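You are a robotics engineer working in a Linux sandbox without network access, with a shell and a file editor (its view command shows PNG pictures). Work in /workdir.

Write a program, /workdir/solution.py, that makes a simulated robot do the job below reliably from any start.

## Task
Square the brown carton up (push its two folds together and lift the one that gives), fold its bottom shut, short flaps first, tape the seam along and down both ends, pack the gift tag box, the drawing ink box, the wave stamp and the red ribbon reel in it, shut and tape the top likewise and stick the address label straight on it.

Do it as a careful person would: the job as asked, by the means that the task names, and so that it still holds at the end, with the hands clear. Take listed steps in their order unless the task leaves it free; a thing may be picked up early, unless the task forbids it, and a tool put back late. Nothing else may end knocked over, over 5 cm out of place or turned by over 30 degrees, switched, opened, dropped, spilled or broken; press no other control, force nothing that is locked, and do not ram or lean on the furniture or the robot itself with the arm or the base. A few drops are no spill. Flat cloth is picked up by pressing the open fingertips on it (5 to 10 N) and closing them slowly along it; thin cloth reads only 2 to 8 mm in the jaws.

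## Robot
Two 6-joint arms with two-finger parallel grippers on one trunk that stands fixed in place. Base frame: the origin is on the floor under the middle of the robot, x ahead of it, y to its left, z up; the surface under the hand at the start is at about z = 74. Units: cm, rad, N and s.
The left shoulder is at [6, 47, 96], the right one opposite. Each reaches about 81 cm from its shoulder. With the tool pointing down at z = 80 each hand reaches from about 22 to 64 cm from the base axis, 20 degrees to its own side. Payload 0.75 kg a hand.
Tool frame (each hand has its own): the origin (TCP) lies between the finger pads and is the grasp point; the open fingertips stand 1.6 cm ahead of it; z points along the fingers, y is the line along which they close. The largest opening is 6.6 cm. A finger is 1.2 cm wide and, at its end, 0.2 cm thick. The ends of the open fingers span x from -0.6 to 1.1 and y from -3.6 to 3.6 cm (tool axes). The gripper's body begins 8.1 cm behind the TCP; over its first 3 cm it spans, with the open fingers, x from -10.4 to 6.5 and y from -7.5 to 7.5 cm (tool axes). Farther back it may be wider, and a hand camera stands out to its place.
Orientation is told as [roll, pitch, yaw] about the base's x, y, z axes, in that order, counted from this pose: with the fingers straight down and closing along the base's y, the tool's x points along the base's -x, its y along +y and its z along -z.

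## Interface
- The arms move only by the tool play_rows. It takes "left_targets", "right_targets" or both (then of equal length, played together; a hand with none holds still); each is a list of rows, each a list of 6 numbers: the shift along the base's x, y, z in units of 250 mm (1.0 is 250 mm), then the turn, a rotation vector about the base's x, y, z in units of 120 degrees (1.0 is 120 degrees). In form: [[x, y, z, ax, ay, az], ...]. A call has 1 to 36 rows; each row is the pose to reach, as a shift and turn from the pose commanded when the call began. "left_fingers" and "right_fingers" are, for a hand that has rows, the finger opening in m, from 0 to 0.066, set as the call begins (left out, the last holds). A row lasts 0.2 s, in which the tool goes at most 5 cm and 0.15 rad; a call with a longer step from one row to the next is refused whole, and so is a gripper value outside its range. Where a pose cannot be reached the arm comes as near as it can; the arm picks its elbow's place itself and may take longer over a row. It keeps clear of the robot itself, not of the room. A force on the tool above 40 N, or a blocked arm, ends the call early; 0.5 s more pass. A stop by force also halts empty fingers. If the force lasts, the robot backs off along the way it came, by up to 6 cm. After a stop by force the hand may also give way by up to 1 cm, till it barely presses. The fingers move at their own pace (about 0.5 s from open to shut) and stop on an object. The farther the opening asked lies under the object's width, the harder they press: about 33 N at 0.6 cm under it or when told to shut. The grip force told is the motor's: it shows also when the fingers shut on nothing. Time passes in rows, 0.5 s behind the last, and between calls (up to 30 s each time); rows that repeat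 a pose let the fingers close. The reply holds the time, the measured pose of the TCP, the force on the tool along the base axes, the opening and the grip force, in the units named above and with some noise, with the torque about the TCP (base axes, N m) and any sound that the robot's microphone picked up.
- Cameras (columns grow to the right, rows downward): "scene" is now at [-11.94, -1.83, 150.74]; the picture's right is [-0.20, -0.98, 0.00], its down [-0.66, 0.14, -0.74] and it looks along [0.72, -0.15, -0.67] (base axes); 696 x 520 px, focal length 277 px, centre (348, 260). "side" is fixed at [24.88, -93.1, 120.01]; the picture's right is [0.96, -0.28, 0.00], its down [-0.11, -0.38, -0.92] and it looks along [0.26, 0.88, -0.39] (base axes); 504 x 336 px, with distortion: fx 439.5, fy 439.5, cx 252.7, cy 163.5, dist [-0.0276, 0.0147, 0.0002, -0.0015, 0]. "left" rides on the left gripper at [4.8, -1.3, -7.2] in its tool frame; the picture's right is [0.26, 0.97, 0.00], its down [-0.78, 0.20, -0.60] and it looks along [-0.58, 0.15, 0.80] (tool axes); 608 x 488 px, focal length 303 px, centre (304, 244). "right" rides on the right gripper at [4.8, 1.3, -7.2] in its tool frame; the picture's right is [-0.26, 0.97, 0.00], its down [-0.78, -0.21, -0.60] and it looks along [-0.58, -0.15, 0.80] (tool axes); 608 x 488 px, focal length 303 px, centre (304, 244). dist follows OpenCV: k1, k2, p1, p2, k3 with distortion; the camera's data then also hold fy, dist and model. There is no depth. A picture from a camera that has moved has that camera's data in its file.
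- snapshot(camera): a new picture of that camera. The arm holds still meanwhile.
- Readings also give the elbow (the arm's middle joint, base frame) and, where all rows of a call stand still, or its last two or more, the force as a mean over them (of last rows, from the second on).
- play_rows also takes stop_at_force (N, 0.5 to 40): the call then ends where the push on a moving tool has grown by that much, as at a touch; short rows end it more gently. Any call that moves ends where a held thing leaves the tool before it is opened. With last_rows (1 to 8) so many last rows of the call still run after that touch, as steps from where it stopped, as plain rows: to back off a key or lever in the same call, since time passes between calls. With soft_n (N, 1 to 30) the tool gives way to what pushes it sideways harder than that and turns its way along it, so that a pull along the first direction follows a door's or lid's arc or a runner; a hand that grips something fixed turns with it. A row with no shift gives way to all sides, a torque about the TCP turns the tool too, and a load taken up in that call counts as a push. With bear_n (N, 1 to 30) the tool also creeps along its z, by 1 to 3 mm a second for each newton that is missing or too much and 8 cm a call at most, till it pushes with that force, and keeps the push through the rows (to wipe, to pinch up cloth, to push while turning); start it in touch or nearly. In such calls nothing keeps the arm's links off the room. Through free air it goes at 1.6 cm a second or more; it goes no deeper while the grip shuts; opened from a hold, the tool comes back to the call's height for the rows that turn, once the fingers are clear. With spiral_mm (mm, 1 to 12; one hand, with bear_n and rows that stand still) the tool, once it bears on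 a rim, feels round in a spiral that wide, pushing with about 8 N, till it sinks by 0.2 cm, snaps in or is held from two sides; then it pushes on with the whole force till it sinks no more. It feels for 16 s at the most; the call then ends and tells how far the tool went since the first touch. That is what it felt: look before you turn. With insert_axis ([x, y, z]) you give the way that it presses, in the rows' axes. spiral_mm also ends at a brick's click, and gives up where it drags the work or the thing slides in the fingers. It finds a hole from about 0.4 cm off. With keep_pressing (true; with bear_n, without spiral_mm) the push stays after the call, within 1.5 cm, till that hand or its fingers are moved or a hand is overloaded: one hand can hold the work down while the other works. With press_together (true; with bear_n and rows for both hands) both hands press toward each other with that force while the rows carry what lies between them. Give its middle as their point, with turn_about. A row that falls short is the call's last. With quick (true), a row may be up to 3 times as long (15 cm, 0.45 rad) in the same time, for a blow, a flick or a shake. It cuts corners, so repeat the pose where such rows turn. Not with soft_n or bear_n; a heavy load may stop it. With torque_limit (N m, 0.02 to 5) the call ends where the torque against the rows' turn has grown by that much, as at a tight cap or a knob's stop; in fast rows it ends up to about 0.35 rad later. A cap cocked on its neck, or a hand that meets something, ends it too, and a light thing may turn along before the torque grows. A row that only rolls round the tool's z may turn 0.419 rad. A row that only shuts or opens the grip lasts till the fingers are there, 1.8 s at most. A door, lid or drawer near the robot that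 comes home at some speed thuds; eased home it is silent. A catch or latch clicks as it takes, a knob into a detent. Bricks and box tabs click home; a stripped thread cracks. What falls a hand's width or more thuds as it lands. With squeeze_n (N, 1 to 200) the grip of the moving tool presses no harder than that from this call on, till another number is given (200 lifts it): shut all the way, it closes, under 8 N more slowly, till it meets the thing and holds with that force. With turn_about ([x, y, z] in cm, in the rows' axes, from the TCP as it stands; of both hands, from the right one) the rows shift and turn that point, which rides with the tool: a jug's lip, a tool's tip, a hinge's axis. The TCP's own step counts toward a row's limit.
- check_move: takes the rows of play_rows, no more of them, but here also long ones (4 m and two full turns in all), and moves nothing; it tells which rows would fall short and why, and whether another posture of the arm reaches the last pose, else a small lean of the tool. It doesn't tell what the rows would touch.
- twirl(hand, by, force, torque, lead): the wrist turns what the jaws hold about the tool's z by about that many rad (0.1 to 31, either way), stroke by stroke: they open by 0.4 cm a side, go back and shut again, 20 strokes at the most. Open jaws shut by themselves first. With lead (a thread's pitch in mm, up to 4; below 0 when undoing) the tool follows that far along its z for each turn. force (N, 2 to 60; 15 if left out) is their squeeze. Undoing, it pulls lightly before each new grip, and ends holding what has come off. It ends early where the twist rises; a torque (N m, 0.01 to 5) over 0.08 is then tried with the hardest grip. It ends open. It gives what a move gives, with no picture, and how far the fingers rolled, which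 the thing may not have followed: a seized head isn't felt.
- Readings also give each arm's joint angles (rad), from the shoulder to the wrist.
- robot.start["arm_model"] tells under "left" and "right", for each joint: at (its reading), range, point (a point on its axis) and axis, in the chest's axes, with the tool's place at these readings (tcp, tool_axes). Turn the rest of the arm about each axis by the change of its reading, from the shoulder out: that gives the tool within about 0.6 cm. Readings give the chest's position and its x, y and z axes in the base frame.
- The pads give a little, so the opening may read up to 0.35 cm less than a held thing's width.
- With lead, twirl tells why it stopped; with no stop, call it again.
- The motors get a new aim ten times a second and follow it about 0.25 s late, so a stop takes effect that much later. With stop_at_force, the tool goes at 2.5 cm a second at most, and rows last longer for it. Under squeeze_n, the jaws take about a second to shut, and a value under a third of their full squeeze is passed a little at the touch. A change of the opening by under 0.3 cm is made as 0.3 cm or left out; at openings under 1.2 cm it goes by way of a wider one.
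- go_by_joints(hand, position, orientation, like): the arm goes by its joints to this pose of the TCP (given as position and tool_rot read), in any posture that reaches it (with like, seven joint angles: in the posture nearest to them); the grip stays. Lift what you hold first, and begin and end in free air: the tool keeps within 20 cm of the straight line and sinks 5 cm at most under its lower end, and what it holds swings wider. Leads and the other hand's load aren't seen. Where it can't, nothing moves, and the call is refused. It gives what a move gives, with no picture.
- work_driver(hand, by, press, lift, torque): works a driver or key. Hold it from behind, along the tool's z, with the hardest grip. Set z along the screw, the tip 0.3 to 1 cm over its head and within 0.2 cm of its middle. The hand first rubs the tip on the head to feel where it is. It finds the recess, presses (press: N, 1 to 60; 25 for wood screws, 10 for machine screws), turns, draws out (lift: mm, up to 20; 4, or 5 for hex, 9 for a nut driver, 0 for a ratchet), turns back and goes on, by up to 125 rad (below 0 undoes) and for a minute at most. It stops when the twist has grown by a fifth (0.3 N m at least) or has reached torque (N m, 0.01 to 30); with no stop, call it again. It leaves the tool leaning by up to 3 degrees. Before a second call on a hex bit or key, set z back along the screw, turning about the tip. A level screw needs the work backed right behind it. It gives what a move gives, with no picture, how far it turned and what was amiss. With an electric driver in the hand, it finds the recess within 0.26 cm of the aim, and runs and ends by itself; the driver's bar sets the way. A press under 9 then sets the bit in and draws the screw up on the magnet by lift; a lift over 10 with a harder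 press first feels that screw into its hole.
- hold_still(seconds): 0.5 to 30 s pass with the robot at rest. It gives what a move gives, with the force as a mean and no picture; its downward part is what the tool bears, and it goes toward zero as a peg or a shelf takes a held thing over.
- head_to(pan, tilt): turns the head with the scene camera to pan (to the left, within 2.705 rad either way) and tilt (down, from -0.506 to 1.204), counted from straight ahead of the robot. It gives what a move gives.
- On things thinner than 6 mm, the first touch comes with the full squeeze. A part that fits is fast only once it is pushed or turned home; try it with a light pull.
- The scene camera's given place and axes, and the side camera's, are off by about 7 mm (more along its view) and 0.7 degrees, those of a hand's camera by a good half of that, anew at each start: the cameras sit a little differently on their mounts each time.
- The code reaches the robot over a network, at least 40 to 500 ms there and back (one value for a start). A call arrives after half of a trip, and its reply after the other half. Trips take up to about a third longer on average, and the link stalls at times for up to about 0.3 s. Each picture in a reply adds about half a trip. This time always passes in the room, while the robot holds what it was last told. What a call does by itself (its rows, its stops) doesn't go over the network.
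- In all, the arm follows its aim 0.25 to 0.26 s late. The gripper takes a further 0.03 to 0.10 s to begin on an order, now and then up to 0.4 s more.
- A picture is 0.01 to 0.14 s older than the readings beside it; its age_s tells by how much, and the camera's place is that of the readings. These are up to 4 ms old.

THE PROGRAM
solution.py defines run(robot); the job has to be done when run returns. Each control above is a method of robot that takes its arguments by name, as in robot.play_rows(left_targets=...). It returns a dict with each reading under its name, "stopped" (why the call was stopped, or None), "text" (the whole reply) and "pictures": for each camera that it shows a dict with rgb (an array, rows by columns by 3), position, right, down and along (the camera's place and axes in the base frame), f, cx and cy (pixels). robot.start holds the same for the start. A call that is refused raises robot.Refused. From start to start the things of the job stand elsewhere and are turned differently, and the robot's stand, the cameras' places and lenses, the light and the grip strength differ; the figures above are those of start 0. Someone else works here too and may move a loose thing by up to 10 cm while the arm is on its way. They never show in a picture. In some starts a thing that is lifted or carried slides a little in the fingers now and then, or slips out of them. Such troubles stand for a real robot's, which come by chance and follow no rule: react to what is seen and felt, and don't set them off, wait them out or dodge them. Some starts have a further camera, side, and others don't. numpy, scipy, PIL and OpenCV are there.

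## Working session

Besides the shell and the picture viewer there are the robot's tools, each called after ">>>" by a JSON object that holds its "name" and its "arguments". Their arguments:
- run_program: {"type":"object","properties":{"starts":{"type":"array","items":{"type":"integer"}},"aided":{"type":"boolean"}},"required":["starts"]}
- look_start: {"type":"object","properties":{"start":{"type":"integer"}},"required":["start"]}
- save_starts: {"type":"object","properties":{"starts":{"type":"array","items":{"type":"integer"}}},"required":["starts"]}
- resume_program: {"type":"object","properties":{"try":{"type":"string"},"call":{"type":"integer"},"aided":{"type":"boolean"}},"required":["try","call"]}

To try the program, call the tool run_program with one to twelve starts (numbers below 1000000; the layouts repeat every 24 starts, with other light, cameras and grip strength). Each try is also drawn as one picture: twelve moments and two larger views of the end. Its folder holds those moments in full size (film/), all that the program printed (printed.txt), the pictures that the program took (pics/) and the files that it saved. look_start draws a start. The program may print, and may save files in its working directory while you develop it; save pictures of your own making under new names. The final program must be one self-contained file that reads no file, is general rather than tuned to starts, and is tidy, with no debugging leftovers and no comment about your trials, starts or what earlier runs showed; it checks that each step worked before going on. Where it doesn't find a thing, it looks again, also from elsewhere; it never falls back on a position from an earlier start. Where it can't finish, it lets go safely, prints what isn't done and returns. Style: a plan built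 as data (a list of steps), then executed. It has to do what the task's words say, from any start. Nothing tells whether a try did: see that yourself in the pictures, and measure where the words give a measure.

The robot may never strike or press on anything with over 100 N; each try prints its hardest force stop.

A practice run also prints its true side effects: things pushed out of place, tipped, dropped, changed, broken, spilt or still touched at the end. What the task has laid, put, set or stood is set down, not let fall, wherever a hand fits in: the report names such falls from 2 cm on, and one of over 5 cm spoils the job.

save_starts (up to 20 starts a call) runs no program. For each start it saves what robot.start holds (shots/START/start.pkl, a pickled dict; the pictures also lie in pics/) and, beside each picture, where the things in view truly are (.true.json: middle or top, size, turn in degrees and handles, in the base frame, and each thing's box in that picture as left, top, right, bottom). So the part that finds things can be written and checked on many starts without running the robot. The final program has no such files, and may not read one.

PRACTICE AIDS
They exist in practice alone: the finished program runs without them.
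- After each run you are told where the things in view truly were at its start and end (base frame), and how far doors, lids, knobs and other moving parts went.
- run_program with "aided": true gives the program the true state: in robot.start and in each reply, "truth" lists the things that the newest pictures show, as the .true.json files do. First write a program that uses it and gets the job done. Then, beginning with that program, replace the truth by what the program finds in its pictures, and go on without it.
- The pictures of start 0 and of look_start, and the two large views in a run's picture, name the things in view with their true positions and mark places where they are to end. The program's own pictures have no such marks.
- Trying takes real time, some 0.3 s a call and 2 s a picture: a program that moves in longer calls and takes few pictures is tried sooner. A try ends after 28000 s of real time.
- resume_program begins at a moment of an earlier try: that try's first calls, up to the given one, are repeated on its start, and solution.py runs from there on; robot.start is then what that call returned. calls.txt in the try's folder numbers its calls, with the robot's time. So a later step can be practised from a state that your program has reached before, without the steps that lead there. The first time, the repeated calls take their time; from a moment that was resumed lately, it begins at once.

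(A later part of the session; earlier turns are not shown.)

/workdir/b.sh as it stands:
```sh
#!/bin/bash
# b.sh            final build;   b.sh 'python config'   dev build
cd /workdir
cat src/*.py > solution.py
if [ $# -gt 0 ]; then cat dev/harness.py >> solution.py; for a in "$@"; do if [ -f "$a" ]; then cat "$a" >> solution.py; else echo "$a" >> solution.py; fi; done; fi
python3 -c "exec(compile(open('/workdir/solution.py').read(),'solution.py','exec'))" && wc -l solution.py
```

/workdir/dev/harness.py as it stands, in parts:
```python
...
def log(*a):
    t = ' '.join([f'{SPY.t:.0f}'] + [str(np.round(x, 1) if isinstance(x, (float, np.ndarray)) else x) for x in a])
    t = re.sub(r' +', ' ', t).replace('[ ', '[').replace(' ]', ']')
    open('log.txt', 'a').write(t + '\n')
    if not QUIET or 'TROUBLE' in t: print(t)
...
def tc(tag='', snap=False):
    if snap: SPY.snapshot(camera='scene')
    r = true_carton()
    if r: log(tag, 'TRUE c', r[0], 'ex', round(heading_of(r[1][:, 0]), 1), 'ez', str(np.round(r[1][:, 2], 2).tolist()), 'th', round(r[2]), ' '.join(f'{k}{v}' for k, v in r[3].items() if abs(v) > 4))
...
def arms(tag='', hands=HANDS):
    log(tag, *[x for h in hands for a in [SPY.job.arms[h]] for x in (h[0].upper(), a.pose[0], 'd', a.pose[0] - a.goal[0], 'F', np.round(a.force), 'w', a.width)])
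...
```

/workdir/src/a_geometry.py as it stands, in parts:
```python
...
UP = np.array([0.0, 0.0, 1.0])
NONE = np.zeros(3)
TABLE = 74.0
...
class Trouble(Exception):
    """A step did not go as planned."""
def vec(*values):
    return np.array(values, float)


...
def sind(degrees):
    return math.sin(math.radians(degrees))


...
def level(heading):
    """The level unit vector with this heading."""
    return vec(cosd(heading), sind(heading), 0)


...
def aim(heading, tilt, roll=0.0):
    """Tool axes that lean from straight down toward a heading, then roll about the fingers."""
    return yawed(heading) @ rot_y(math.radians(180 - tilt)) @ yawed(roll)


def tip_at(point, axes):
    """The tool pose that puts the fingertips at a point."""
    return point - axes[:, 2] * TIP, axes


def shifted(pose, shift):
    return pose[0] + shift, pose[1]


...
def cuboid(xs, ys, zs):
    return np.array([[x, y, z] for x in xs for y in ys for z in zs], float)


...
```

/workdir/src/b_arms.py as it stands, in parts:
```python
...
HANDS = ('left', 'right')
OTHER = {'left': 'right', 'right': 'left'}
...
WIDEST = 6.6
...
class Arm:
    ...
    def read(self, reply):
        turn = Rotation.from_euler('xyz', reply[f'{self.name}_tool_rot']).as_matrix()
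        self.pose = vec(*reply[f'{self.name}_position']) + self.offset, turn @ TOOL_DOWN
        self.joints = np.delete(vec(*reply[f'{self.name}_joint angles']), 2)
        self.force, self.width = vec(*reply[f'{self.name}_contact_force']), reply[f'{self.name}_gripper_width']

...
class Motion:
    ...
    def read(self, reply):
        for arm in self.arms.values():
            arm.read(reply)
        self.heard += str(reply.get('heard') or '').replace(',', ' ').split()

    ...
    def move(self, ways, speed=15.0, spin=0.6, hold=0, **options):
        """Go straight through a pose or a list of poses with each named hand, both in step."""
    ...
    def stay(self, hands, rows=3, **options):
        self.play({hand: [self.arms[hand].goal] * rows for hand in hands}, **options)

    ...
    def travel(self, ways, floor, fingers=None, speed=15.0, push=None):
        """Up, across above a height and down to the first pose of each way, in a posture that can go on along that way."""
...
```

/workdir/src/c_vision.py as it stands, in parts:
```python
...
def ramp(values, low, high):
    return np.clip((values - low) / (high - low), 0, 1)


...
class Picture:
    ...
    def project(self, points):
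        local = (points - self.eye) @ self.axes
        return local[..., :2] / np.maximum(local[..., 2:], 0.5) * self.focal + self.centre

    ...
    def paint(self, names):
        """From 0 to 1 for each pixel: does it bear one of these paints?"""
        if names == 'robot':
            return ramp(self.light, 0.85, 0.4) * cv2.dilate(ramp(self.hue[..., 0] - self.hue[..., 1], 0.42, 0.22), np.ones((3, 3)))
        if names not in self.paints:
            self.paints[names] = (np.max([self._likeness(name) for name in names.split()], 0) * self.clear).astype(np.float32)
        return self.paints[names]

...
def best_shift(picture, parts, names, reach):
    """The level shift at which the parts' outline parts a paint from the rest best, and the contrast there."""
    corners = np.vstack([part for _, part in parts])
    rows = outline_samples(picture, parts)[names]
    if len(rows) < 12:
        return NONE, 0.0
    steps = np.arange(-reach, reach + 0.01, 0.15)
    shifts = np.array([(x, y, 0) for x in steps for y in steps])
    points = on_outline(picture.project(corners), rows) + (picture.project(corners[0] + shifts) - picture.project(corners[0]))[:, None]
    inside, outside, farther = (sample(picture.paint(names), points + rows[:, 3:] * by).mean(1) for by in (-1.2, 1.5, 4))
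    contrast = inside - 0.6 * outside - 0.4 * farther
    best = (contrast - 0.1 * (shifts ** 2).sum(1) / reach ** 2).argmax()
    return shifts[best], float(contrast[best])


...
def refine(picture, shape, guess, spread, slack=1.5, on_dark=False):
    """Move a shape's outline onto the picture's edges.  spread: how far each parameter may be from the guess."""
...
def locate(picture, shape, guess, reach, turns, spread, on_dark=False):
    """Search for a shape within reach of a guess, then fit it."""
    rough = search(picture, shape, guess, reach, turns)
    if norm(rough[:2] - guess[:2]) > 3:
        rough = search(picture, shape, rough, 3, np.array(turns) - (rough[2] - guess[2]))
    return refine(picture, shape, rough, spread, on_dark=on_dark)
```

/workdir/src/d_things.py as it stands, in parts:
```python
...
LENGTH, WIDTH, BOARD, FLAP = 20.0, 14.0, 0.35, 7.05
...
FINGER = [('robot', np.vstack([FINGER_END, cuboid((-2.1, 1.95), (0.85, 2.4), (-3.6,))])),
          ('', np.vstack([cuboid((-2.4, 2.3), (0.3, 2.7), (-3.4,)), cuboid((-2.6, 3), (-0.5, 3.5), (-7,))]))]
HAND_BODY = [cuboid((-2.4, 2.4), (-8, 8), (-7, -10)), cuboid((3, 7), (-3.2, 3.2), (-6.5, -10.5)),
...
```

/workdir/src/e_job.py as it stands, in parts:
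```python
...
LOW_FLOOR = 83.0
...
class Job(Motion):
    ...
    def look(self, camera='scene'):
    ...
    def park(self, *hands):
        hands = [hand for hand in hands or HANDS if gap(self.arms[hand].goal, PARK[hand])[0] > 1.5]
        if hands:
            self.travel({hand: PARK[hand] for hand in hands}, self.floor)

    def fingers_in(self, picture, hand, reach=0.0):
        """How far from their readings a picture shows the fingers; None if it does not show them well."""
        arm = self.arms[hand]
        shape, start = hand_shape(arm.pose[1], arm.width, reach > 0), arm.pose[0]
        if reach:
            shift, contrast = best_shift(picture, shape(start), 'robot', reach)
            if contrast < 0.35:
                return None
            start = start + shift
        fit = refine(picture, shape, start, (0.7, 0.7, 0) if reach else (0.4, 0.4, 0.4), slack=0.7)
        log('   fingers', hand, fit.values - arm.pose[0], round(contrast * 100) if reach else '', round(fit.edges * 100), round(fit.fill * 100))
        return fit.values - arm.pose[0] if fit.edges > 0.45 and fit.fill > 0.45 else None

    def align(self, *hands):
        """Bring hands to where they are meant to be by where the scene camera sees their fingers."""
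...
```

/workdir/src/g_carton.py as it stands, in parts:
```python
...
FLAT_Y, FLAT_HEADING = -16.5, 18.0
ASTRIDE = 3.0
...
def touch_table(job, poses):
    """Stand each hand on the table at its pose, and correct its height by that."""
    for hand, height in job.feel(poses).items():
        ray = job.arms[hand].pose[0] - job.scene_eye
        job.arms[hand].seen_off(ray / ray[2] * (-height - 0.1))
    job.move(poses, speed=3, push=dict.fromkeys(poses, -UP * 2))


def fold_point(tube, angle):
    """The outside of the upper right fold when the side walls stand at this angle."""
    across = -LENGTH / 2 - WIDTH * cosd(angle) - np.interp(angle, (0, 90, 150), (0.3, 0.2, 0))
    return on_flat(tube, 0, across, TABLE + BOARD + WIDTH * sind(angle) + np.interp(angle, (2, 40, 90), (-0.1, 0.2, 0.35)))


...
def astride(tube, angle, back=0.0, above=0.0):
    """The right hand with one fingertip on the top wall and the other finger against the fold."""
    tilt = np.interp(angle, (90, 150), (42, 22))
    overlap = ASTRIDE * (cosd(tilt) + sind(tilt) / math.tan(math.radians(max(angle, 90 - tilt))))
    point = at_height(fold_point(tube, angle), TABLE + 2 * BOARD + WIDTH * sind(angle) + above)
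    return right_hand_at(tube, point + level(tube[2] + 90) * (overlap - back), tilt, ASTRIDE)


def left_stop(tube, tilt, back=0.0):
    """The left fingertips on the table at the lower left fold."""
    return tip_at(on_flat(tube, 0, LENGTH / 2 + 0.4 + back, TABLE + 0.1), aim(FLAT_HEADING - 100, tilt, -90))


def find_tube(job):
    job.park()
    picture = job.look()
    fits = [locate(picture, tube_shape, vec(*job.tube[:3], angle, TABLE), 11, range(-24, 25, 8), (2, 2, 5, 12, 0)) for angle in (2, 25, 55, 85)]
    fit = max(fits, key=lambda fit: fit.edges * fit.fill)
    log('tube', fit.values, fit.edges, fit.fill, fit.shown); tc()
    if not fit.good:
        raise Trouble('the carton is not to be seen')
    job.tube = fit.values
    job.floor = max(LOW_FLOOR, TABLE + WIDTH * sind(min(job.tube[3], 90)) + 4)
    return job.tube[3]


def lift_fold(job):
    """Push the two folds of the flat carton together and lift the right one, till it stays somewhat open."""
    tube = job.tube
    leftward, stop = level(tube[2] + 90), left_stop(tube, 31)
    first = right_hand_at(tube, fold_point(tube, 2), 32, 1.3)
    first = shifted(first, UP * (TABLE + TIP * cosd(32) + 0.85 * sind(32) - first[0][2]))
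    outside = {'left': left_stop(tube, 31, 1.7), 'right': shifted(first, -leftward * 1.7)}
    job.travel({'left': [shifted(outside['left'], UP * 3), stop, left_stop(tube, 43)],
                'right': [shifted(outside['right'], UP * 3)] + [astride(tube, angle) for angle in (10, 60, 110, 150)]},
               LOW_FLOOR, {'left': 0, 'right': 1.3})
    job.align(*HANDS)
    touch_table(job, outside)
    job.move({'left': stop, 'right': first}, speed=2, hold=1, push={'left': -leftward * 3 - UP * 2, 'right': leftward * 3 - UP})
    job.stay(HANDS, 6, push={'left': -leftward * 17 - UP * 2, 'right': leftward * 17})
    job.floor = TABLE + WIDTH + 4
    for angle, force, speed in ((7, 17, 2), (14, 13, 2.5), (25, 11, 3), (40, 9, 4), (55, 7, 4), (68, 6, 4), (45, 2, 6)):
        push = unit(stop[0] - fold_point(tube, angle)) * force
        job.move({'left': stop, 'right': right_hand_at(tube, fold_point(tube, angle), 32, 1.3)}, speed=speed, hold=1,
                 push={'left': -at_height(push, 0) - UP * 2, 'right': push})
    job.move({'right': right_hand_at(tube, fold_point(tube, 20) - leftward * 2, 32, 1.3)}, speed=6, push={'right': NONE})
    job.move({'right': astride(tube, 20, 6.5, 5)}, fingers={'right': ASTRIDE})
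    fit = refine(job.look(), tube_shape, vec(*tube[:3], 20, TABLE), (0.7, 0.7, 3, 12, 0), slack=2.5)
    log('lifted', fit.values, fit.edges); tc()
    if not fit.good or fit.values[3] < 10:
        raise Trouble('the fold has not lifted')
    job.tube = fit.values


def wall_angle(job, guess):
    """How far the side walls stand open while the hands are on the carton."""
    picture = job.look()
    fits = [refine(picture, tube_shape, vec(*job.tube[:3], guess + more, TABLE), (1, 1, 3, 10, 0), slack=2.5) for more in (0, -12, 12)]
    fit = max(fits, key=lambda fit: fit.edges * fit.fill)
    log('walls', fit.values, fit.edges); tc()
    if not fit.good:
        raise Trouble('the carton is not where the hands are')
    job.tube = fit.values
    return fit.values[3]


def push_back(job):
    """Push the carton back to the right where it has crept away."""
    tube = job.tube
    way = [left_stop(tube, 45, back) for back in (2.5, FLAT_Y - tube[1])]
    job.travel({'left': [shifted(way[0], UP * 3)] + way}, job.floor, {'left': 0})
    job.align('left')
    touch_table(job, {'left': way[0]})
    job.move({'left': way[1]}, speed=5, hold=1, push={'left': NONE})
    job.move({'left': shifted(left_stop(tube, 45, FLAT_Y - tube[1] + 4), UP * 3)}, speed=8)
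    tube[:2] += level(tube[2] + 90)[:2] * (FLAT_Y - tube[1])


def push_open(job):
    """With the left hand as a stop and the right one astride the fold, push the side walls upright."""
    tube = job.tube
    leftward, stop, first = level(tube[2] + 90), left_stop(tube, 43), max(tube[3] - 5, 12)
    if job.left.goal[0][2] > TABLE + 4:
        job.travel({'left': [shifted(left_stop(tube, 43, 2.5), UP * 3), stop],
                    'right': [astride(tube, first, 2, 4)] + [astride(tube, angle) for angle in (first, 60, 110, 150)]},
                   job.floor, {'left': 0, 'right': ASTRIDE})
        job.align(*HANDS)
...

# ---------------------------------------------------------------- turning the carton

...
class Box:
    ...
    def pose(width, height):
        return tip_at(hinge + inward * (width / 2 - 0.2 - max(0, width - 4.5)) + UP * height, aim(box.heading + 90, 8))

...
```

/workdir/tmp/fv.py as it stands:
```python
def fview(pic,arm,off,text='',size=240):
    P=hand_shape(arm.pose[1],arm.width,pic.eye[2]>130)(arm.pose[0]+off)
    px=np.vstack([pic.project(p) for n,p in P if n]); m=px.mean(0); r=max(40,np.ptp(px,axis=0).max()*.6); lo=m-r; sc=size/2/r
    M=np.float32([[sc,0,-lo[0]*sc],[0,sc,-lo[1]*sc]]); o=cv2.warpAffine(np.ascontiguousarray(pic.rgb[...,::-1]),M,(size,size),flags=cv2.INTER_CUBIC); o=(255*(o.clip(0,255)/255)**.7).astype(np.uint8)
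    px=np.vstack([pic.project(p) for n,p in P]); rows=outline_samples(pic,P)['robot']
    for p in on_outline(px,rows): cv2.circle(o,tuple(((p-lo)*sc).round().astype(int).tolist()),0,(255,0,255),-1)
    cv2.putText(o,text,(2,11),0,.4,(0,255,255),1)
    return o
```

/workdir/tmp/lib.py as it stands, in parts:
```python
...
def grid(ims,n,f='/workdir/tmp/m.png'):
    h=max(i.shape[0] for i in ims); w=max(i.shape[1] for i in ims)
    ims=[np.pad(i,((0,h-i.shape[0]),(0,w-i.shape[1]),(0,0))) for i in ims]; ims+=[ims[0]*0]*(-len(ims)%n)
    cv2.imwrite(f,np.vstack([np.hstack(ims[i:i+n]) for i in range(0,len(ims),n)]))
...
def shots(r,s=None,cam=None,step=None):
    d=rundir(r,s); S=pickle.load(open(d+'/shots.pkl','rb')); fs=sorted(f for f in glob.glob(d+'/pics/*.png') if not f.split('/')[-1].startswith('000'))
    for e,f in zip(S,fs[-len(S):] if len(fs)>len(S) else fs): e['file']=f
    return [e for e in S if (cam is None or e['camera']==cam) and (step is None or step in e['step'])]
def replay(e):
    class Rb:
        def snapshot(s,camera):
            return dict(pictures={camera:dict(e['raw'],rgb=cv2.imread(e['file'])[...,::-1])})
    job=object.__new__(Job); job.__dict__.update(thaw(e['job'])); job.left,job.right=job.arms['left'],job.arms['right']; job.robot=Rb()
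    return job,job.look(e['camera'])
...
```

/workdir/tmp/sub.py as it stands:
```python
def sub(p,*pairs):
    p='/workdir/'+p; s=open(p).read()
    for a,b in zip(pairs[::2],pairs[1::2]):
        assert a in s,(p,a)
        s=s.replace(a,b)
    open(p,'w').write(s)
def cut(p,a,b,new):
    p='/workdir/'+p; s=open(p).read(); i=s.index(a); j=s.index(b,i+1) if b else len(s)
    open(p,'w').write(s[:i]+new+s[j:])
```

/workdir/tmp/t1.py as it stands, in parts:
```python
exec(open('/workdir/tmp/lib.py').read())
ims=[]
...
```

View /workdir/tmp/m.png

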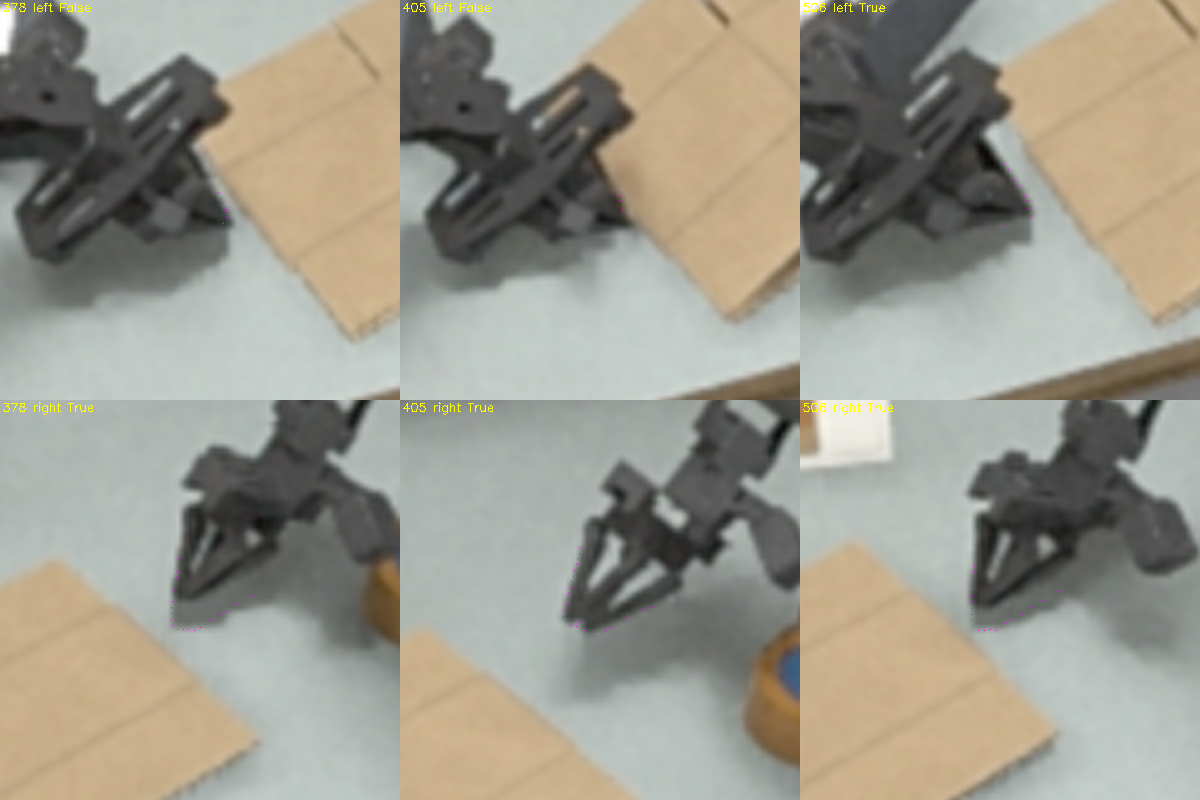

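```bash
cd /workdir; cat > tmp/a.py <<'E'
exec(open('tmp/lib.py').read())
ims=[]
for r,s,ts in ((70,16,(378,)),(69,16,(663,698,715)),(67,1,None),(67,10,None),(64,0,None),(64,6,None)):
  for k,e in enumerate(shots(r,s)):
    if (round(e['t']) not in ts) if ts else k>0: continue
    job,pic=replay(e)
    arm=job.right
    m=pic.project(arm.pose[0]).astype(int); L=pic.light[m[1]-32:m[1]+22,m[0]-22:m[0]+32]
    o=cv2.applyColorMap((L.clip(0,1)*255//25.5*25.5).astype(np.uint8),cv2.COLORMAP_JET)
    ims.append(cv2.resize(o,(300,300),interpolation=cv2.INTER_NEAREST)); print(r,s,np.round(pic.table,2),np.percentile(L[L<.6],[10,30,50,70,90]))
bar=cv2.applyColorMap(np.repeat((np.arange(300)//30*25.5).astype(np.uint8)[None],30,0),cv2.COLORMAP_JET)
ims[0][:20]=bar[:20]
grid(ims,4)
E
python3 tmp/a.py
```

```text
70 16 [ -0.06  -0.03 174.88] [0.15 0.24 0.29 0.4  0.45]
69 16 [ -0.06  -0.03 176.43] [0.15 0.2  0.26 0.36 0.51]
69 16 [ -0.06  -0.03 175.62] [0.14 0.28 0.43 0.49 0.54]
69 16 [ -0.06  -0.03 176.24] [0.12 0.2  0.37 0.46 0.51]
67 1 [ -0.08  -0.01 148.14] [0.1  0.15 0.22 0.29 0.49]
67 10 [ -0.07  -0.03 148.56] [0.1  0.16 0.21 0.29 0.47]Traceback (most recent call last):
  File "/workdir/tmp/a.py", line 6, in <module>
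    job,pic=replay(e)
            ~~~~~~^^^
  File "<string>", line 41, in replay
  File "/workdir/src/e_job.py", line 31, in look
    picture.axes, picture.eye = self.scene_turn @ picture.axes, picture.eye + self.scene_shift
                                ^^^^^^^^^^^^^^^
AttributeError: 'Job' object has no attribute 'scene_turn'. Did you mean: 'scene_error'?
```

View /workdir/tmp/m.png

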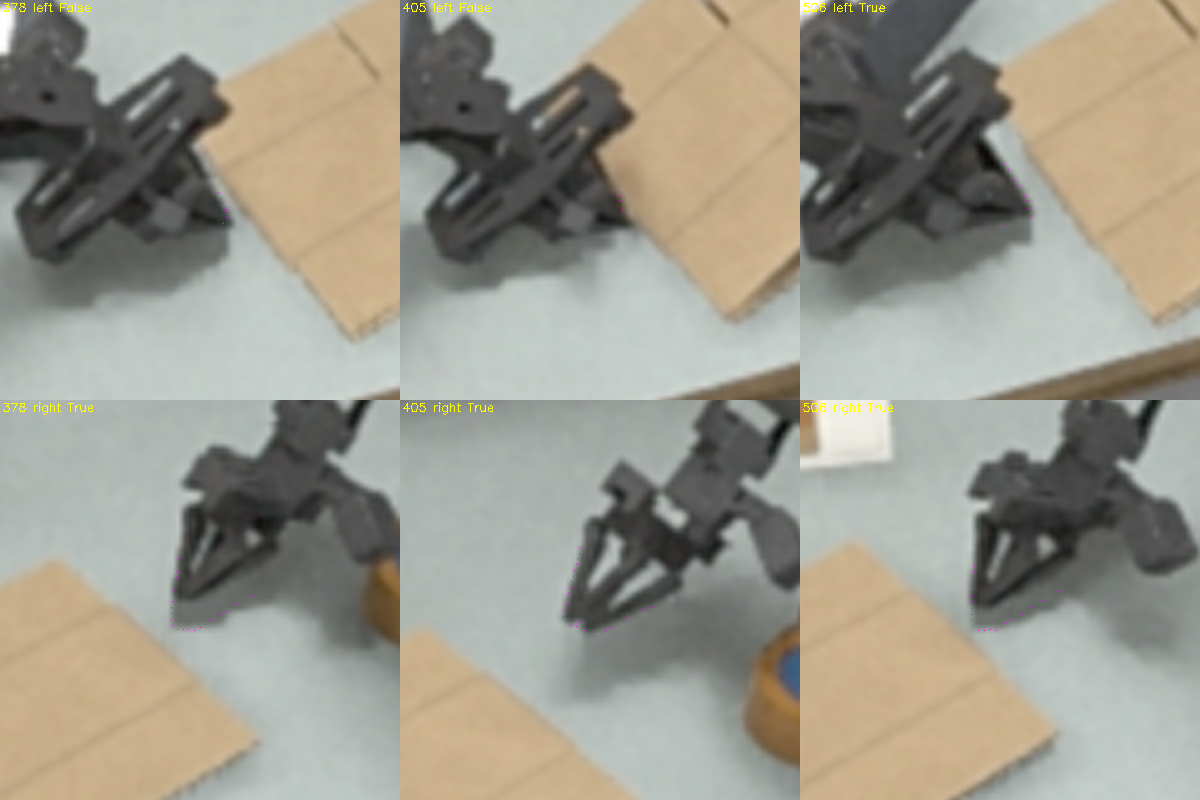

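```bash
cd /workdir; cat > tmp/e.py <<'E'
exec(open('tmp/sub.py').read())
sub('src/c_vision.py',"ramp(self.light, 0.85, 0.4) * cv2.dilate(ramp(self.hue[..., 0] - self.hue[..., 1], 0.42, 0.22), np.ones((3, 3)))","ramp(self.light, 0.5, 0.27)",
"for by in (-1.2, 1.5, 4))","for by in (-1.3, 1.3, 4))")
E
python3 tmp/e.py
cat > tmp/a.py <<'E'
exec(open('tmp/lib.py').read()); exec(open('tmp/fv.py').read())
ims=[]
for r,s,ts in ((70,16,(378,405)),(69,16,(506,698,715,663)),(67,1,None),(67,10,None),(67,16,None)):
  for k,e in enumerate(shots(r,s)):
    if (round(e['t']) not in ts) if ts else k>2: continue
    job,pic=replay(e)
    for hand in HANDS:
        arm=job.arms[hand]
        if e['camera']=='scene' and arm.pose[0][2]>101.5 and hand=='left' or e['camera']==OTHER[hand]: continue
        off=job.fingers_in(pic,hand,(3 if ts else 5)*(e['camera']=='scene'))
        if e['camera']=='scene': ims.append(fview(pic,arm,NONE if off is None else off,f"{round(e['t'])} {hand} {off is not None}",260))
grid(ims[:16],4)
E
python3 tmp/a.py
```

```text
   fingers right [ 0.1 -0.5  0. ] 79 100 84
   fingers right [ 3.1 -1.5  0. ] 89 100 64
   fingers left [-0.6  0.1  0. ] 90 100 88
   fingers right [ 0.2 -0.3  0. ] 82 100 81
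   fingers left [-0.1  0.8  0. ] 88 100 75
   fingers right [ 0.5 -0.5  0. ] 78 100 56
   fingers right [-0.8 -0.4  0. ] 76 81 75
   fingers right [-0.9 -0.3  0. ] 67 80 87
   fingers left [0.8 1.2 0. ] 95 83 73
   fingers right [ 1.6 -0.5  0. ] 97 100 78
   fingers left [-0. -0. -0.]  100 96
   fingers right [-0.2 -0.   0.2]  100 96
   fingers left [-0.   0.7  0. ] 73 79 66
   fingers right [0.8 1.5 0. ] 87 85 72
   fingers left [-0.5  0.1  0.1]  99 95
   fingers right [-0.3 -0.   0.4]  100 95
   fingers left [3.6 1.4 0. ] 96 100 55
   fingers right [4.1 0.4 0. ] 93 98 61
   fingers left [ 0.1 -0.2 -0.3]  100 97
   fingers right [ 0.5 -0.2 -0.3]  100 96
```

View /workdir/tmp/m.png

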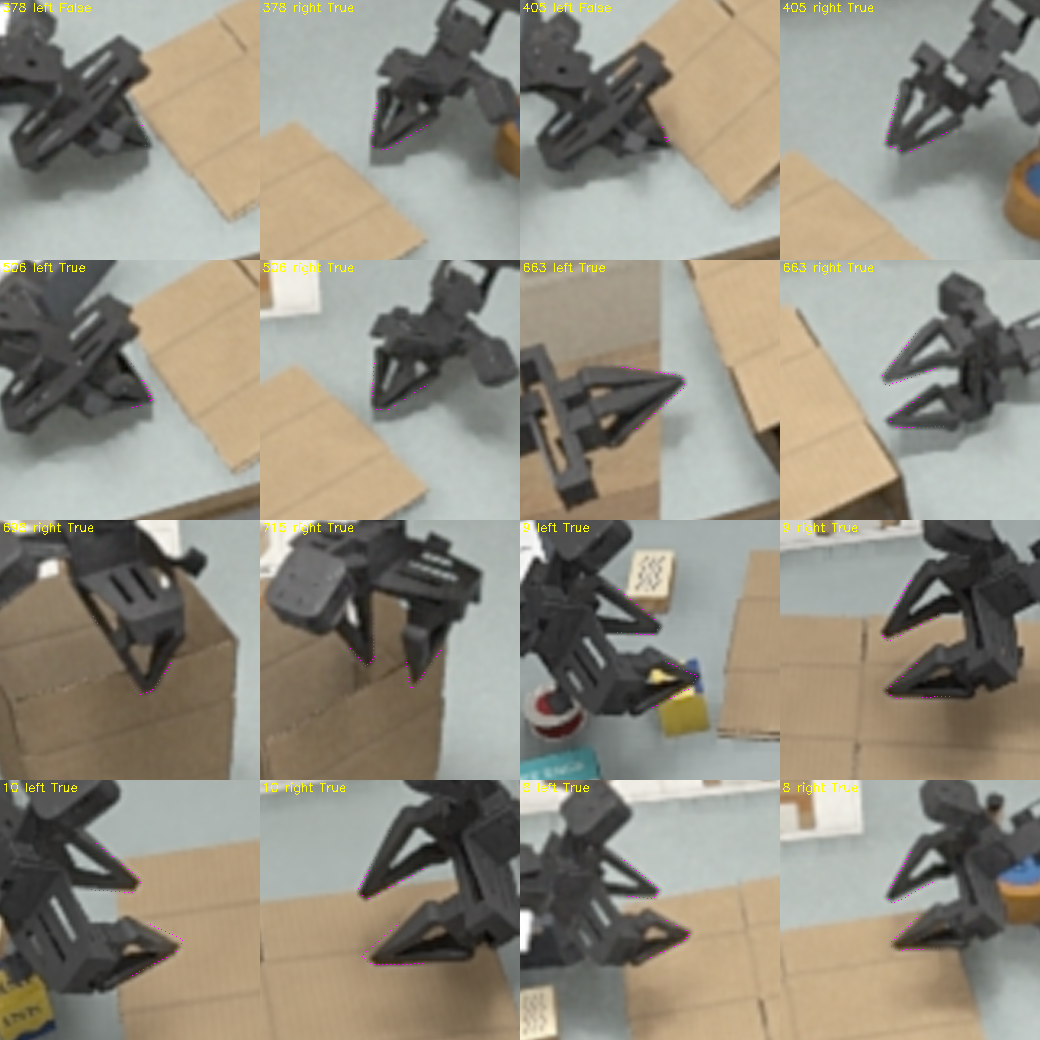

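```bash
cd /workdir; cat > tmp/e.py <<'E'
exec(open('tmp/sub.py').read())
sub('src/c_vision.py',"if len(rows) < 12:","if len(rows) < 8:")
sub('src/e_job.py',"contrast < 0.35","contrast < 0.5",'fit.edges > 0.45 and fit.fill > 0.45','fit.edges > 0.55 and fit.fill > 0.35')
sub('src/d_things.py',"cuboid((-2.4, 2.3), (0.3, 2.7), (-3.4,)), cuboid((-2.6, 3), (-0.5, 3.5), (-7,))","cuboid((-2.2, 2.1), (0.5, 2.5), (-3.5,)), cuboid((-2.2, 2.4), (0, 3.2), (-7,))")
sub('src/g_carton.py',"shifted(outside['left'], UP * 3)","shifted(outside['left'], UP * 4)","shifted(outside['right'], UP * 3)","shifted(outside['right'], UP * 4)")
E
python3 tmp/e.py; python3 tmp/a.py | head -4; ./b.sh "STOP='fold the long bottom flaps'"
```

```text
   fingers left [-0.5 -0.   0. ] 94 100 84
   fingers right [ 0.1 -0.5  0. ] 79 100 84
   fingers left [0. 0. 0.] 97 100 86
   fingers right [ 3.1 -1.5  0. ] 89 100 64
2090 solution.py
```

>>> {"name": "resume_program", "arguments": {"try": "runs/067_start16", "call": 293, "aided": true}}

```text
start 16: the program ran to its end; ended at 628 s after 186 calls; force stops 0; side effects: none; picture: runs/071_start16/film.png
truly, at the start (base frame, cm): brown carton middle [44.0, -8.9, 74.2], turned -96.0 degrees; gift tag box middle [31.6, 12.9, 75.5], turned 161.0 degrees; brown carton inside top [39.6, -8.4, 81.3], turned -96.0 degrees; drawing ink box middle [32.4, 22.5, 76.7], turned 101.0 degrees; wave stamp middle [42.7, 10.4, 75.3], turned 177.0 degrees; red ribbon reel middle [43.6, 17.3, 75.2], turned -77.0 degrees; address label middle [53.5, 11.9, 81.5], turned -104.0 degrees; brown carton left bottom flap middle [36.1, -5.0, 74.8], turned to 0.0 degrees (shut 90.0, open 0.0); brown carton front bottom flap middle [35.4, -7.9,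 74.2], turned to 0.0 degrees (shut 90.0, open 0.0); brown carton back bottom flap middle [33.9, -21.8, 75.1], turned to 0.0 degrees (shut 90.0, open 0.0); brown carton left wall middle [44.3, -5.9, 74.8], turned to 2.0 degrees (shut 90.0, open 0.0); brown carton back wall middle [42.5, -22.8, 75.1], turned to 178.0 degrees (shut 90.0, open 0.0); brown carton left top flap middle [52.5, -6.8, 74.8], turned to 0.0 degrees (shut 90.0, open 0.0); brown carton front top flap middle [52.6, -9.8, 74.2], turned to 0.0 degrees (shut 90.0, open 0.0); brown carton back top flap middle [51.1, -23.7, 75.1], turned to 0.0 degrees (shut 90.0, open 0.0); label feeder middle [56.1, 11.3, 77.7], turned -104.0 degrees
truly, at the end (base frame, cm): brown carton middle [52.9, -13.3, 74.2], turned -114.0 degrees; gift tag box middle [42.4, -76.4, 75.5], turned -40.0 degrees; brown carton inside top [48.8, -11.5, 81.3], turned -114.0 degrees; drawing ink box middle [30.0, -76.6, 76.7], turned -51.0 degrees; wave stamp middle [41.9, -87.7, 75.3], turned -49.0 degrees; red ribbon reel middle [29.9, -88.5, 75.2], turned 162.0 degrees; address label middle [53.5, 11.9, 81.5], turned -104.0 degrees; blue tape gun middle [44.8, -61.2, 76.9], turned 0.0 degrees; brown carton right wall middle [48.0, -24.1, 81.1], turned to 76.5 degrees (shut 90.0, open 0.0); brown carton right bottom flap middle [40.5, -20.7, 81.1], turned to 0.3 degrees (shut 90.0, open 0.0); label feeder middle [56.1, 11.3, 77.7], turned -104.0 degrees; brown carton right top flap middle [55.5, -27.5, 81.1], turned to 0.0 degrees (shut 90.0, open 0.0); brown carton left bottom flap middle [48.9, -2.1, 81.2], turned to -0.0 degrees (shut 90.0, open 0.0); brown carton back wall middle [51.5, -16.3, 88.2], turned to 103.5 degrees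 (shut 90.0, open 0.0); brown carton back bottom flap middle [43.7, -12.7, 88.1], turned to 0.2 degrees (shut 90.0, open 0.0); brown carton back top flap middle [59.4, -19.9, 88.2], turned to 0.1 degrees (shut 90.0, open 0.0)
truly, parts that move: brown carton left bottom flap turns from 90 (shut) to 0 (open) degrees: 0 at the start, 0 to 0 on the way, -0 at the end; brown carton front bottom flap turns from 90 (shut) to 0 (open) degrees: 0 at the start, 0 to 1 on the way, 1 at the end; brown carton back bottom flap turns from 90 (shut) to 0 (open) degrees: 0 at the start, 0 to 0.2 on the way, 0.2 at the end; brown carton left wall turns from 90 (shut) to 0 (open) degrees: 2 at the start, 2 to 135.1 on the way, 76.5 at the end; brown carton back wall turns from 90 (shut) to 0 (open) degrees: 178 at the start, 45 to 178 on the way, 103.5 at the end; brown carton left top flap turns from 90 (shut) to 0 (open) degrees: 0 at the start, 0 to 0 on the way, 0 at the end; brown carton front top flap turns from 90 (shut) to 0 (open) degrees: 0 at the start, 0 to 0.2 on the way, 0.2 at the end; brown carton back top flap turns from 90 (shut) to 0 (open) degrees: 0 at the start, 0 to 0.1 on the way, 0.1 at the end
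resumed 067 square the carton up
421 TROUBLE in square the carton up : the right arm cannot follow its path at [58. -66. 82.] ['square_carton:1448', 'push_open:1414', 'push_to:1401']
625 TROUBLE in square the carton up : the left hand cannot reach [43. -8. 79.] ['square_carton:1445', 'lift_fold:1340', 'travel:427']
Not done: square the carton up
pictures 24 last step: square the carton up 479
```

```bash
cd /workdir; cat $(ls -d runs/* | tail -1)/log.txt | grep -v " align " | cut -c1-200
```

```text
370 tube [41.6 -15.1 18.8 1.9 74.] 1.0 0.9 1.0
370 TRUE c [45.6 -21.7 74.7] ex -71.7 ez [0.95, 0.31, 0.0] th 2 
378 fingers left [-0. 0.1 0.] 97 100 88
378 fingers right [0. -0.4 0.] 78 100 84
385 felt left 0.9 -0.41 right 0.5 -0.02
404 lifted [43.1 -18.7 18. 34.1 74.] 0.9
404 TRUE c [47. -24.5 77.9] ex -72.4 ez [0.95, 0.3, 0.0] th 30 
409 29 L [39.5 -8.2 75.5] d [-0.3 -0.5 0.3] F [-2. 3. 0.] w 0.0 R [48.8 -36.5 81.3] d [-0.8 1.9 -0.3] F [6. -1. -2.] w 3.0
410 42 L [39.5 -8.3 75.6] d [-0.3 -0.6 0.3] F [-1. 2. 2.] w 0.0 R [48.4 -35.2 83.6] d [-0.6 1.5 -0.5] F [5. -1. -2.] w 3.0
411 54 L [39.5 -8.3 75.6] d [-0.3 -0.6 0.3] F [-1. 0. 2.] w 0.0 R [47.7 -33.7 85.5] d [-0.7 1.2 -0.7] F [5. 0. -4.] w 3.0
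413 67 L [39.5 -8.3 75.6] d [-0.3 -0.6 0.3] F [-0. 0. 0.] w 0.0 R [46.9 -31.9 86.9] d [-0.9 0.9 -0.7] F [7. 0. -2.] w 3.0
414 79 L [39.5 -8.3 75.6] d [-0.3 -0.6 0.3] F [0. -0. 1.] w 0.0 R [46.1 -29.6 87.5] d [-0.9 0.9 -1.] F [6. -0. -1.] w 3.0
416 92 L [39.5 -8.3 75.6] d [-0.3 -0.6 0.3] F [0. 1. 1.] w 0.0 R [45.2 -27.1 87.8] d [-1. 0.9 -1.] F [6. 1. -2.] w 3.0
416 walls [43.5 -19.3 18.1 61.8 74.] 0.5
416 TRUE c [47.2 -25.3 76.6] ex -71.7 ez [0.95, 0.31, 0.0] th 18 
418 121 L [39.5 -8.3 75.5] d [-0.3 -0.6 0.3] F [0. 0. 0.] w 0.0 R [42.9 -21.1 86.1] d [-1.3 0.9 -1.1] F [2. 1. -1.] w 3.0
418 walls [43.5 -19.4 17.5 61.8 74.] 0.5
418 TRUE c [47.2 -25.2 76.6] ex -71.6 ez [0.95, 0.31, 0.0] th 18 
421 150 L [39.5 -8.2 75.5] d [-0.3 -0.6 0.3] F [0. 0. 1.] w 0.0 R [41.6 -17. 81.8] d [-1.3 0.8 -0.7] F [-3. -3. 2.] w 3.0
421 walls [43.5 -19.3 18. 61.6 74.] 0.6
421 TRUE c [47.2 -25.2 76.6] ex -71.6 ez [0.95, 0.31, 0.0] th 18 
421 TROUBLE in square the carton up : the right arm cannot follow its path at [58. -66. 82.] ['square_carton:1448', 'push_open:1414', 'push_to:1401']
434 tube [43.3 -19.6 18.9 18.4 74.] 1.0 0.9 1.0
434 TRUE c [47.3 -25.7 76.6] ex -71.3 ez [0.95, 0.32, -0.0] th 19 
444 fingers left [-0.2 0.2 0.] 95 100 86
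444 fingers right [0.3 -0.6 0.] 70 100 66
452 felt left 0.9 -0.31
457 13 L [40.3 -8.8 75.2] d [0.5 -0. -0.1] F [-5. 9. 4.] w 0.0 R [51. -41.1 78.8] d [0.5 -0.5 0.7] F [7. -8. 0.] w 3.1
459 27 L [40.3 -8.8 75.2] d [0.5 -0.1 -0.1] F [-3. 9. 4.] w 0.0 R [50.7 -39.9 81.9] d [0.5 -0.3 0.8] F [7. -6. -0.] w 3.0
460 40 L [40.3 -8.8 75.2] d [0.5 -0.1 -0.1] F [-1. 5. 2.] w 0.0 R [50. -38. 84.5] d [0.4 -0.2 0.8] F [7. -4. 1.] w 3.1
462 53 L [40.3 -8.9 75.2] d [0.5 -0.1 -0.1] F [-3. 7. 4.] w 0.0 R [49.3 -36.6 86.2] d [0.3 -0.7 0.2] F [7. -6. -1.] w 3.3
464 66 L [40.3 -8.9 75.2] d [0.5 -0.1 -0.1] F [-5. 9. 5.] w 0.0 R [48.8 -34.8 87.8] d [0.5 -0.9 0.2] F [6. -7. 1.] w 3.4
466 79 L [40.3 -8.9 75.2] d [0.5 -0.1 -0.1] F [-4. 8. 4.] w 0.0 R [47.5 -31.4 88.6] d [0.1 0.1 0.1] F [8. -2. 0.] w 3.1
467 92 L [40.3 -8.9 75.2] d [0.5 -0.2 -0.1] F [-4. 10. 5.] w 0.0 R [46.9 -30. 88.7] d [0.4 -1.1 -0.1] F [7. -5. 0.] w 3.0
467 walls [43.1 -20.2 19.7 92.4 74.] 0.9
467 TRUE c [44.8 -19.8 81.5] ex -70.7 ez [0.94, 0.33, 0.01] th 93 
470 STOP stopped in row 5 (right hand): the held thing left the tool; the commanded pose 
472 left off L [35.6 4.2 88.3] d [0.3 -0.4 1.1] F [4. -4. -3.] w 0.0 R [46.3 -28.7 88.7] d [-0.2 0.2 -0.2] F [1. 1. -1.] w 2.9
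472 TRUE c [43. -15.9 79.1] ex -69.2 ez [0.93, 0.36, 0.0] th 42 
479 over R [43.5 -19.6 83.3] d [0.4 -0.6 0.3] F [-3. -2. 1.] w 2.9
479 TRUE c [42.1 -14.1 77.7] ex -69.1 ez [0.93, 0.36, -0.0] th 29 
492 tube [38.2 -8.5 21. 28.2 74.] 1.0 0.9 1.0
492 TRUE c [42.1 -14.1 77.7] ex -69.1 ez [0.93, 0.36, -0.0] th 29 
502 fingers left [-0.1 0.2 0.] 92 95 82
502 fingers right [0.6 -0.4 0.] 88 100 64
509 felt left 0.9 -0.08
514 23 L [34.5 2.1 75.3] d [0.2 -0.2 0.] F [-6. 9. 3.] w 0.0 R [46.2 -29.3 80.6] d [0.4 -0.8 0.3] F [7. -8. 1.] w 3.0
515 37 L [34.5 2.1 75.3] d [0.2 -0.2 0.] F [-4. 9. 2.] w 0.0 R [45.7 -27.1 84.] d [0.5 -0.2 0.8] F [7. -5. 1.] w 3.1
517 51 L [34.5 2.1 75.2] d [0.2 -0.2 -0.1] F [-3. 7. 3.] w 0.0 R [44.7 -25.2 86.] d [0.3 -0.4 0.3] F [5. -5. -0.] w 3.4
519 64 L [34.5 2.1 75.2] d [0.2 -0.2 -0.1] F [-3. 5. 0.] w 0.0 R [43.8 -23.1 87.6] d [0.1 -0.3 0.1] F [5. -4. 0.] w 3.6
522 STOP stopped in row 4 (right hand): the held thing left the tool; the commanded pose 
523 78 L [34.3 2.2 75.2] d [0. -0.2 -0.1] F [0. -1. -4.] w 0.0 R [42.1 -19.7 88.7] d [-0.6 0.6 0.2] F [4. -0. 1.] w 3.0
524 92 L [34.9 2.4 75.3] d [0.6 0.1 0.] F [-1. 5. -3.] w 0.0 R [42. -18.6 88.6] d [0.3 -1. -0.2] F [2. -7. -0.] w 3.0
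524 walls [38.6 -8.8 19.5 93.2 74.] 0.9
524 TRUE c [40.1 -8.3 81.5] ex -70.3 ez [0.94, 0.34, -0.0] th 94 
528 left off L [29.7 14.9 88.1] d [0.4 -0.5 0.8] F [3. -2. -2.] w 0.0 R [40.9 -17. 88.6] d [-0.8 0.6 -0.2] F [-0. -0. -0.] w 3.0
528 TRUE c [38.1 -4.5 79.4] ex -69.7 ez [0.94, 0.35, -0.0] th 46 
536 over R [38. -7.7 83.3] d [0.1 0.1 0.3] F [-4. -4. 1.] w 3.0
536 TRUE c [37. -1.4 77.8] ex -70.3 ez [0.94, 0.34, 0.0] th 29 
548 tube [33.1 4.5 19.2 29.7 74.] 0.9 1.0 0.8
548 TRUE c [37. -1.4 77.8] ex -70.4 ez [0.94, 0.33, 0.0] th 29 
553 fingers left [0. 0.3 0.] 97 100 89
560 felt left 0.5 0.08
572 tube [40.3 -15.5 23.6 36.3 74.] 1.0 0.9 1.0
572 TRUE c [44.3 -20.5 78.5] ex -66.3 ez [0.92, 0.4, 0.0] th 36 
582 fingers left [-0.1 0.1 0.] 93 100 88
582 fingers right [0.7 -0.5 0.] 94 97 63
590 felt left 0.9 -0.29
594 31 L [36.1 -5.1 75.2] d [0.1 -0.1 -0.1] F [-6. 12. 6.] w 0.0 R [49.6 -36.7 83.] d [1.1 -2.4 0.9] F [9. -14. 6.] w 3.1
596 43 L [36.1 -5.1 75.2] d [0.1 -0.1 -0.1] F [-8. 14. 6.] w 0.0 R [49.1 -34.8 85.7] d [1.4 -2.2 1.2] F [6. -13. 10.] w 3.0
597 56 L [36.1 -5.1 75.2] d [0.1 -0.2 -0.1] F [-7. 13. 6.] w 0.0 R [48.3 -32.8 87.8] d [1.3 -1.8 1.4] F [6. -10. 13.] w 2.9
599 68 L [36.1 -5.1 75.2] d [0.1 -0.2 -0.1] F [-3. 10. 4.] w 0.0 R [47. -29.7 89.5] d [0.8 -0.7 1.7] F [2. -8. 17.] w 2.9
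600 80 L [36.1 -5.1 75.2] d [0.1 -0.2 -0.1] F [-4. 10. 5.] w 0.0 R [45.1 -25.7 90.3] d [-0.1 1.1 1.7] F [4. -1. 16.] w 2.8
602 92 L [36.3 -5. 75.1] d [0.3 -0.1 -0.1] F [-5. 10. 2.] w 0.0 R [45. -25.2 90.2] d [0.7 -0.7 1.4] F [2. -9. 17.] w 2.9
602 walls [40.9 -15.7 24.5 92.9 74.] 0.9
602 TRUE c [42.5 -15.3 81.5] ex -65.6 ez [0.91, 0.41, -0.0] th 94 
605 left off L [30.6 7.5 87.1] d [0.2 -0.4 -0.2] F [3. -2. -3.] w 0.0 R [44. -23.6 90.1] d [-0.3 0.9 1.2] F [0. -0. 7.] w 2.9
605 TRUE c [41.7 -14.6 81.2] ex -64.0 ez [0.9, 0.44, 0.0] th 100 
612 over R [41.4 -15.1 86.] d [1.4 -0.2 3.] F [-7. -10. 30.] w 2.9
612 TRUE c [41. -9.8 79.3] ex -67.0 ez [0.92, 0.39, -0.0] th 135 
622 heard thud
625 tube [54. -14.6 61.4 8.2 74.] 0.6 0.9 1.0
625 TRUE c [52.2 -14.8 81.2] ex -114.3 ez [0.91, -0.41, 0.0] th 76 
625 TROUBLE in square the carton up : the left hand cannot reach [43. -8. 79.] ['square_carton:1445', 'lift_fold:1340', 'travel:427']
```

```bash
cd /workdir; cat > tmp/e.py <<'E'
exec(open('tmp/sub.py').read())
cut('src/g_carton.py','def left_stop','def left_stop','') if 0 else None
sub('src/g_carton.py','''def left_stop(''','''def facing_fold(tube, angle, distance):
    """The open right hand with the fold midway between its fingertips, so far ahead of them."""
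    axes = aim(tube[2] + 90, 42, -90)
    return tip_at(fold_point(tube, angle) - axes[:, 2] * distance, axes)


def left_stop(''',
"""    job.move({'right': astride(tube, 20, 6.5, 5)}, fingers={'right': ASTRIDE})
    fit = refine(job.look(), tube_shape, vec(*tube[:3], 20, TABLE), (0.7, 0.7, 3, 12, 0), slack=2.5)
    log('lifted', fit.values, fit.edges); tc()
    if not fit.good or fit.values[3] < 10:
        raise Trouble('the fold has not lifted')
    job.tube = fit.values
""","""    job.move({'right': facing_fold(tube, 25, 7)}, fingers={'right': 5.5})
    if wall_angle(job) < 10:
        raise Trouble('the fold has not lifted')
""")
cut('src/g_carton.py','def find_tube','def lift_fold','''def wall_angle(job, reach=4, turns=(0,)):
    """Find the carton lying on its side; returns how far its side walls stand open."""
    picture = job.look()
    fits = [locate(picture, tube_shape, vec(*job.tube[:3], angle, TABLE), reach, turns, (2, 2, 5, 12, 0)) for angle in (2, 18, 34, 55, 76, 94)]
    fit = max(fits, key=lambda fit: fit.edges * fit.fill)
    fit = refine(picture, tube_shape, fit.values, (1, 1, 3, 8, 0), slack=1)
    log('tube', fit.values, fit.edges, fit.fill, fit.shown); tc()
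    if not fit.good or fit.edges < 0.65:
        raise Trouble('the carton is not to be seen')
    job.tube = fit.values
    job.floor = max(LOW_FLOOR, TABLE + WIDTH * sind(min(job.tube[3], 90)) + 4)
    return job.tube[3]


def find_tube(job):
    job.park()
    return wall_angle(job, 13, range(-40, 41, 8))


''')
cut('src/g_carton.py','def wall_angle(job, guess)','def push_back','')
cut('src/g_carton.py','def push_open','# ---------------------------------------------------------------- turning the carton','''def straddle_fold(job):
    """Put the left hand at the lower left fold as a stop, and the right one astride the upper right fold."""
    tube = job.tube
    angle, stop = tube[3], left_stop(tube, 43)
    if job.left.goal[0][2] > TABLE + 4:
        job.travel({'left': [shifted(left_stop(tube, 43, 2.5), UP * 4), stop],
                    'right': [facing_fold(tube, angle, 5)] + [astride(tube, stage) for stage in (angle, 90, 140)]},
                   job.floor, {'left': 0, 'right': 5.5})
        job.align(*HANDS)
        touch_table(job, {'left': left_stop(tube, 43, 2.5)})
    else:
        job.move({'right': facing_fold(tube, angle, 4)}, speed=6)
        job.align('right')
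    job.move({'left': stop, 'right': facing_fold(tube, angle, 1)}, speed=4, push={'left': -UP * 2})
    job.move({'right': facing_fold(tube, angle, -1.5)}, speed=4)
    job.move({'right': astride(tube, angle, 0.5)}, speed=3, fingers={'right': ASTRIDE})


def push_open(job):
    """Push the side walls upright, then bear on the top so that the carton stays without the stop."""
    tube, arm = job.tube, job.right
    leftward, stop = level(tube[2] + 90), left_stop(tube, 43)

    def push_to(angle):
        force = np.interp(angle, (20, 60), (7, 5))
        job.move({'left': stop, 'right': astride(tube, angle)}, speed=4,
                 push={'left': -leftward * force - UP * 2, 'right': leftward * force - UP * np.interp(angle, (30, 86), (1, 8))})
        arms(f'{angle:.0f}')

    job.floor = TABLE + WIDTH + 4
    for angle in np.linspace(tube[3], 92, math.ceil(abs(92 - tube[3]) / 15) + 1):
        push_to(angle)
    seen = wall_angle(job)
    if seen < 70:
        raise Trouble('the side walls have not come up')
    if seen < 88:
        angle += 92 - seen
        push_to(angle)
    for _ in range(6):
        job.stay(HANDS, 3, push={'left': NONE, 'right': leftward * 5 - UP * 12})
        arms('bear', ['right'])
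        if arm.force[2] > 17:
            break
        arm.trim = arm.trim - UP * np.clip((21 - arm.force[2]) / 15, 0.3, 0.8)
    job.move({'left': [shifted(stop, leftward + UP * 0.7), shifted(stop, leftward * 14 + UP * 12)]}, speed=12)
    job.tube = tube
    arms('left off'); tc(snap=True)
    return angle


def bend(job, angle):
    """Bend the carton past square as far as it goes and let it spring back."""
    tube, arm = job.tube, job.right
    for stage in np.linspace(angle, 139, 6)[1:]:
        arm.trim = arm.trim * np.interp(stage, (110, 135), (1, 0.6))
        push = level(tube[2] + 90) * np.interp(stage, (90, 115), (5, 2)) - UP * np.interp(stage, (100, 135), (12, 9))
        job.move({'right': astride(tube, stage)}, speed=5, push={'right': push})
        arms(f'{stage:.0f}', ['right'])
    job.stay(['right'], 15)
    arms('over', ['right']); tc(snap=True)
    arm.trim = NONE
    job.move({'right': [astride(tube, 139 - 54 * share, 1.5 * share, 2 * share) for share in np.linspace(0.2, 1, 5)]},
             speed=7, push={'right': NONE}, fingers={'right': 5})
    job.move({'right': facing_fold(tube, 88, 7)}, fingers={'right': WIDEST})


def square_carton(job):
    for _ in range(7):
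        angle = find_tube(job)
        if angle > 84:
            return
        if job.tube[1] > FLAT_Y + 9:
            push_back(job)
            continue
        if angle < 10:
            lift_fold(job)
        straddle_fold(job)
        bend(job, push_open(job))
    raise Trouble('the carton does not stay square')


''')
sub('src/g_carton.py',"(10, 60, 110, 150)]}","(10, 60, 110, 140)]}")
E
python3 tmp/e.py;  ./b.sh "STOP='fold the long bottom flaps'"
```

```text
2092 solution.py
```

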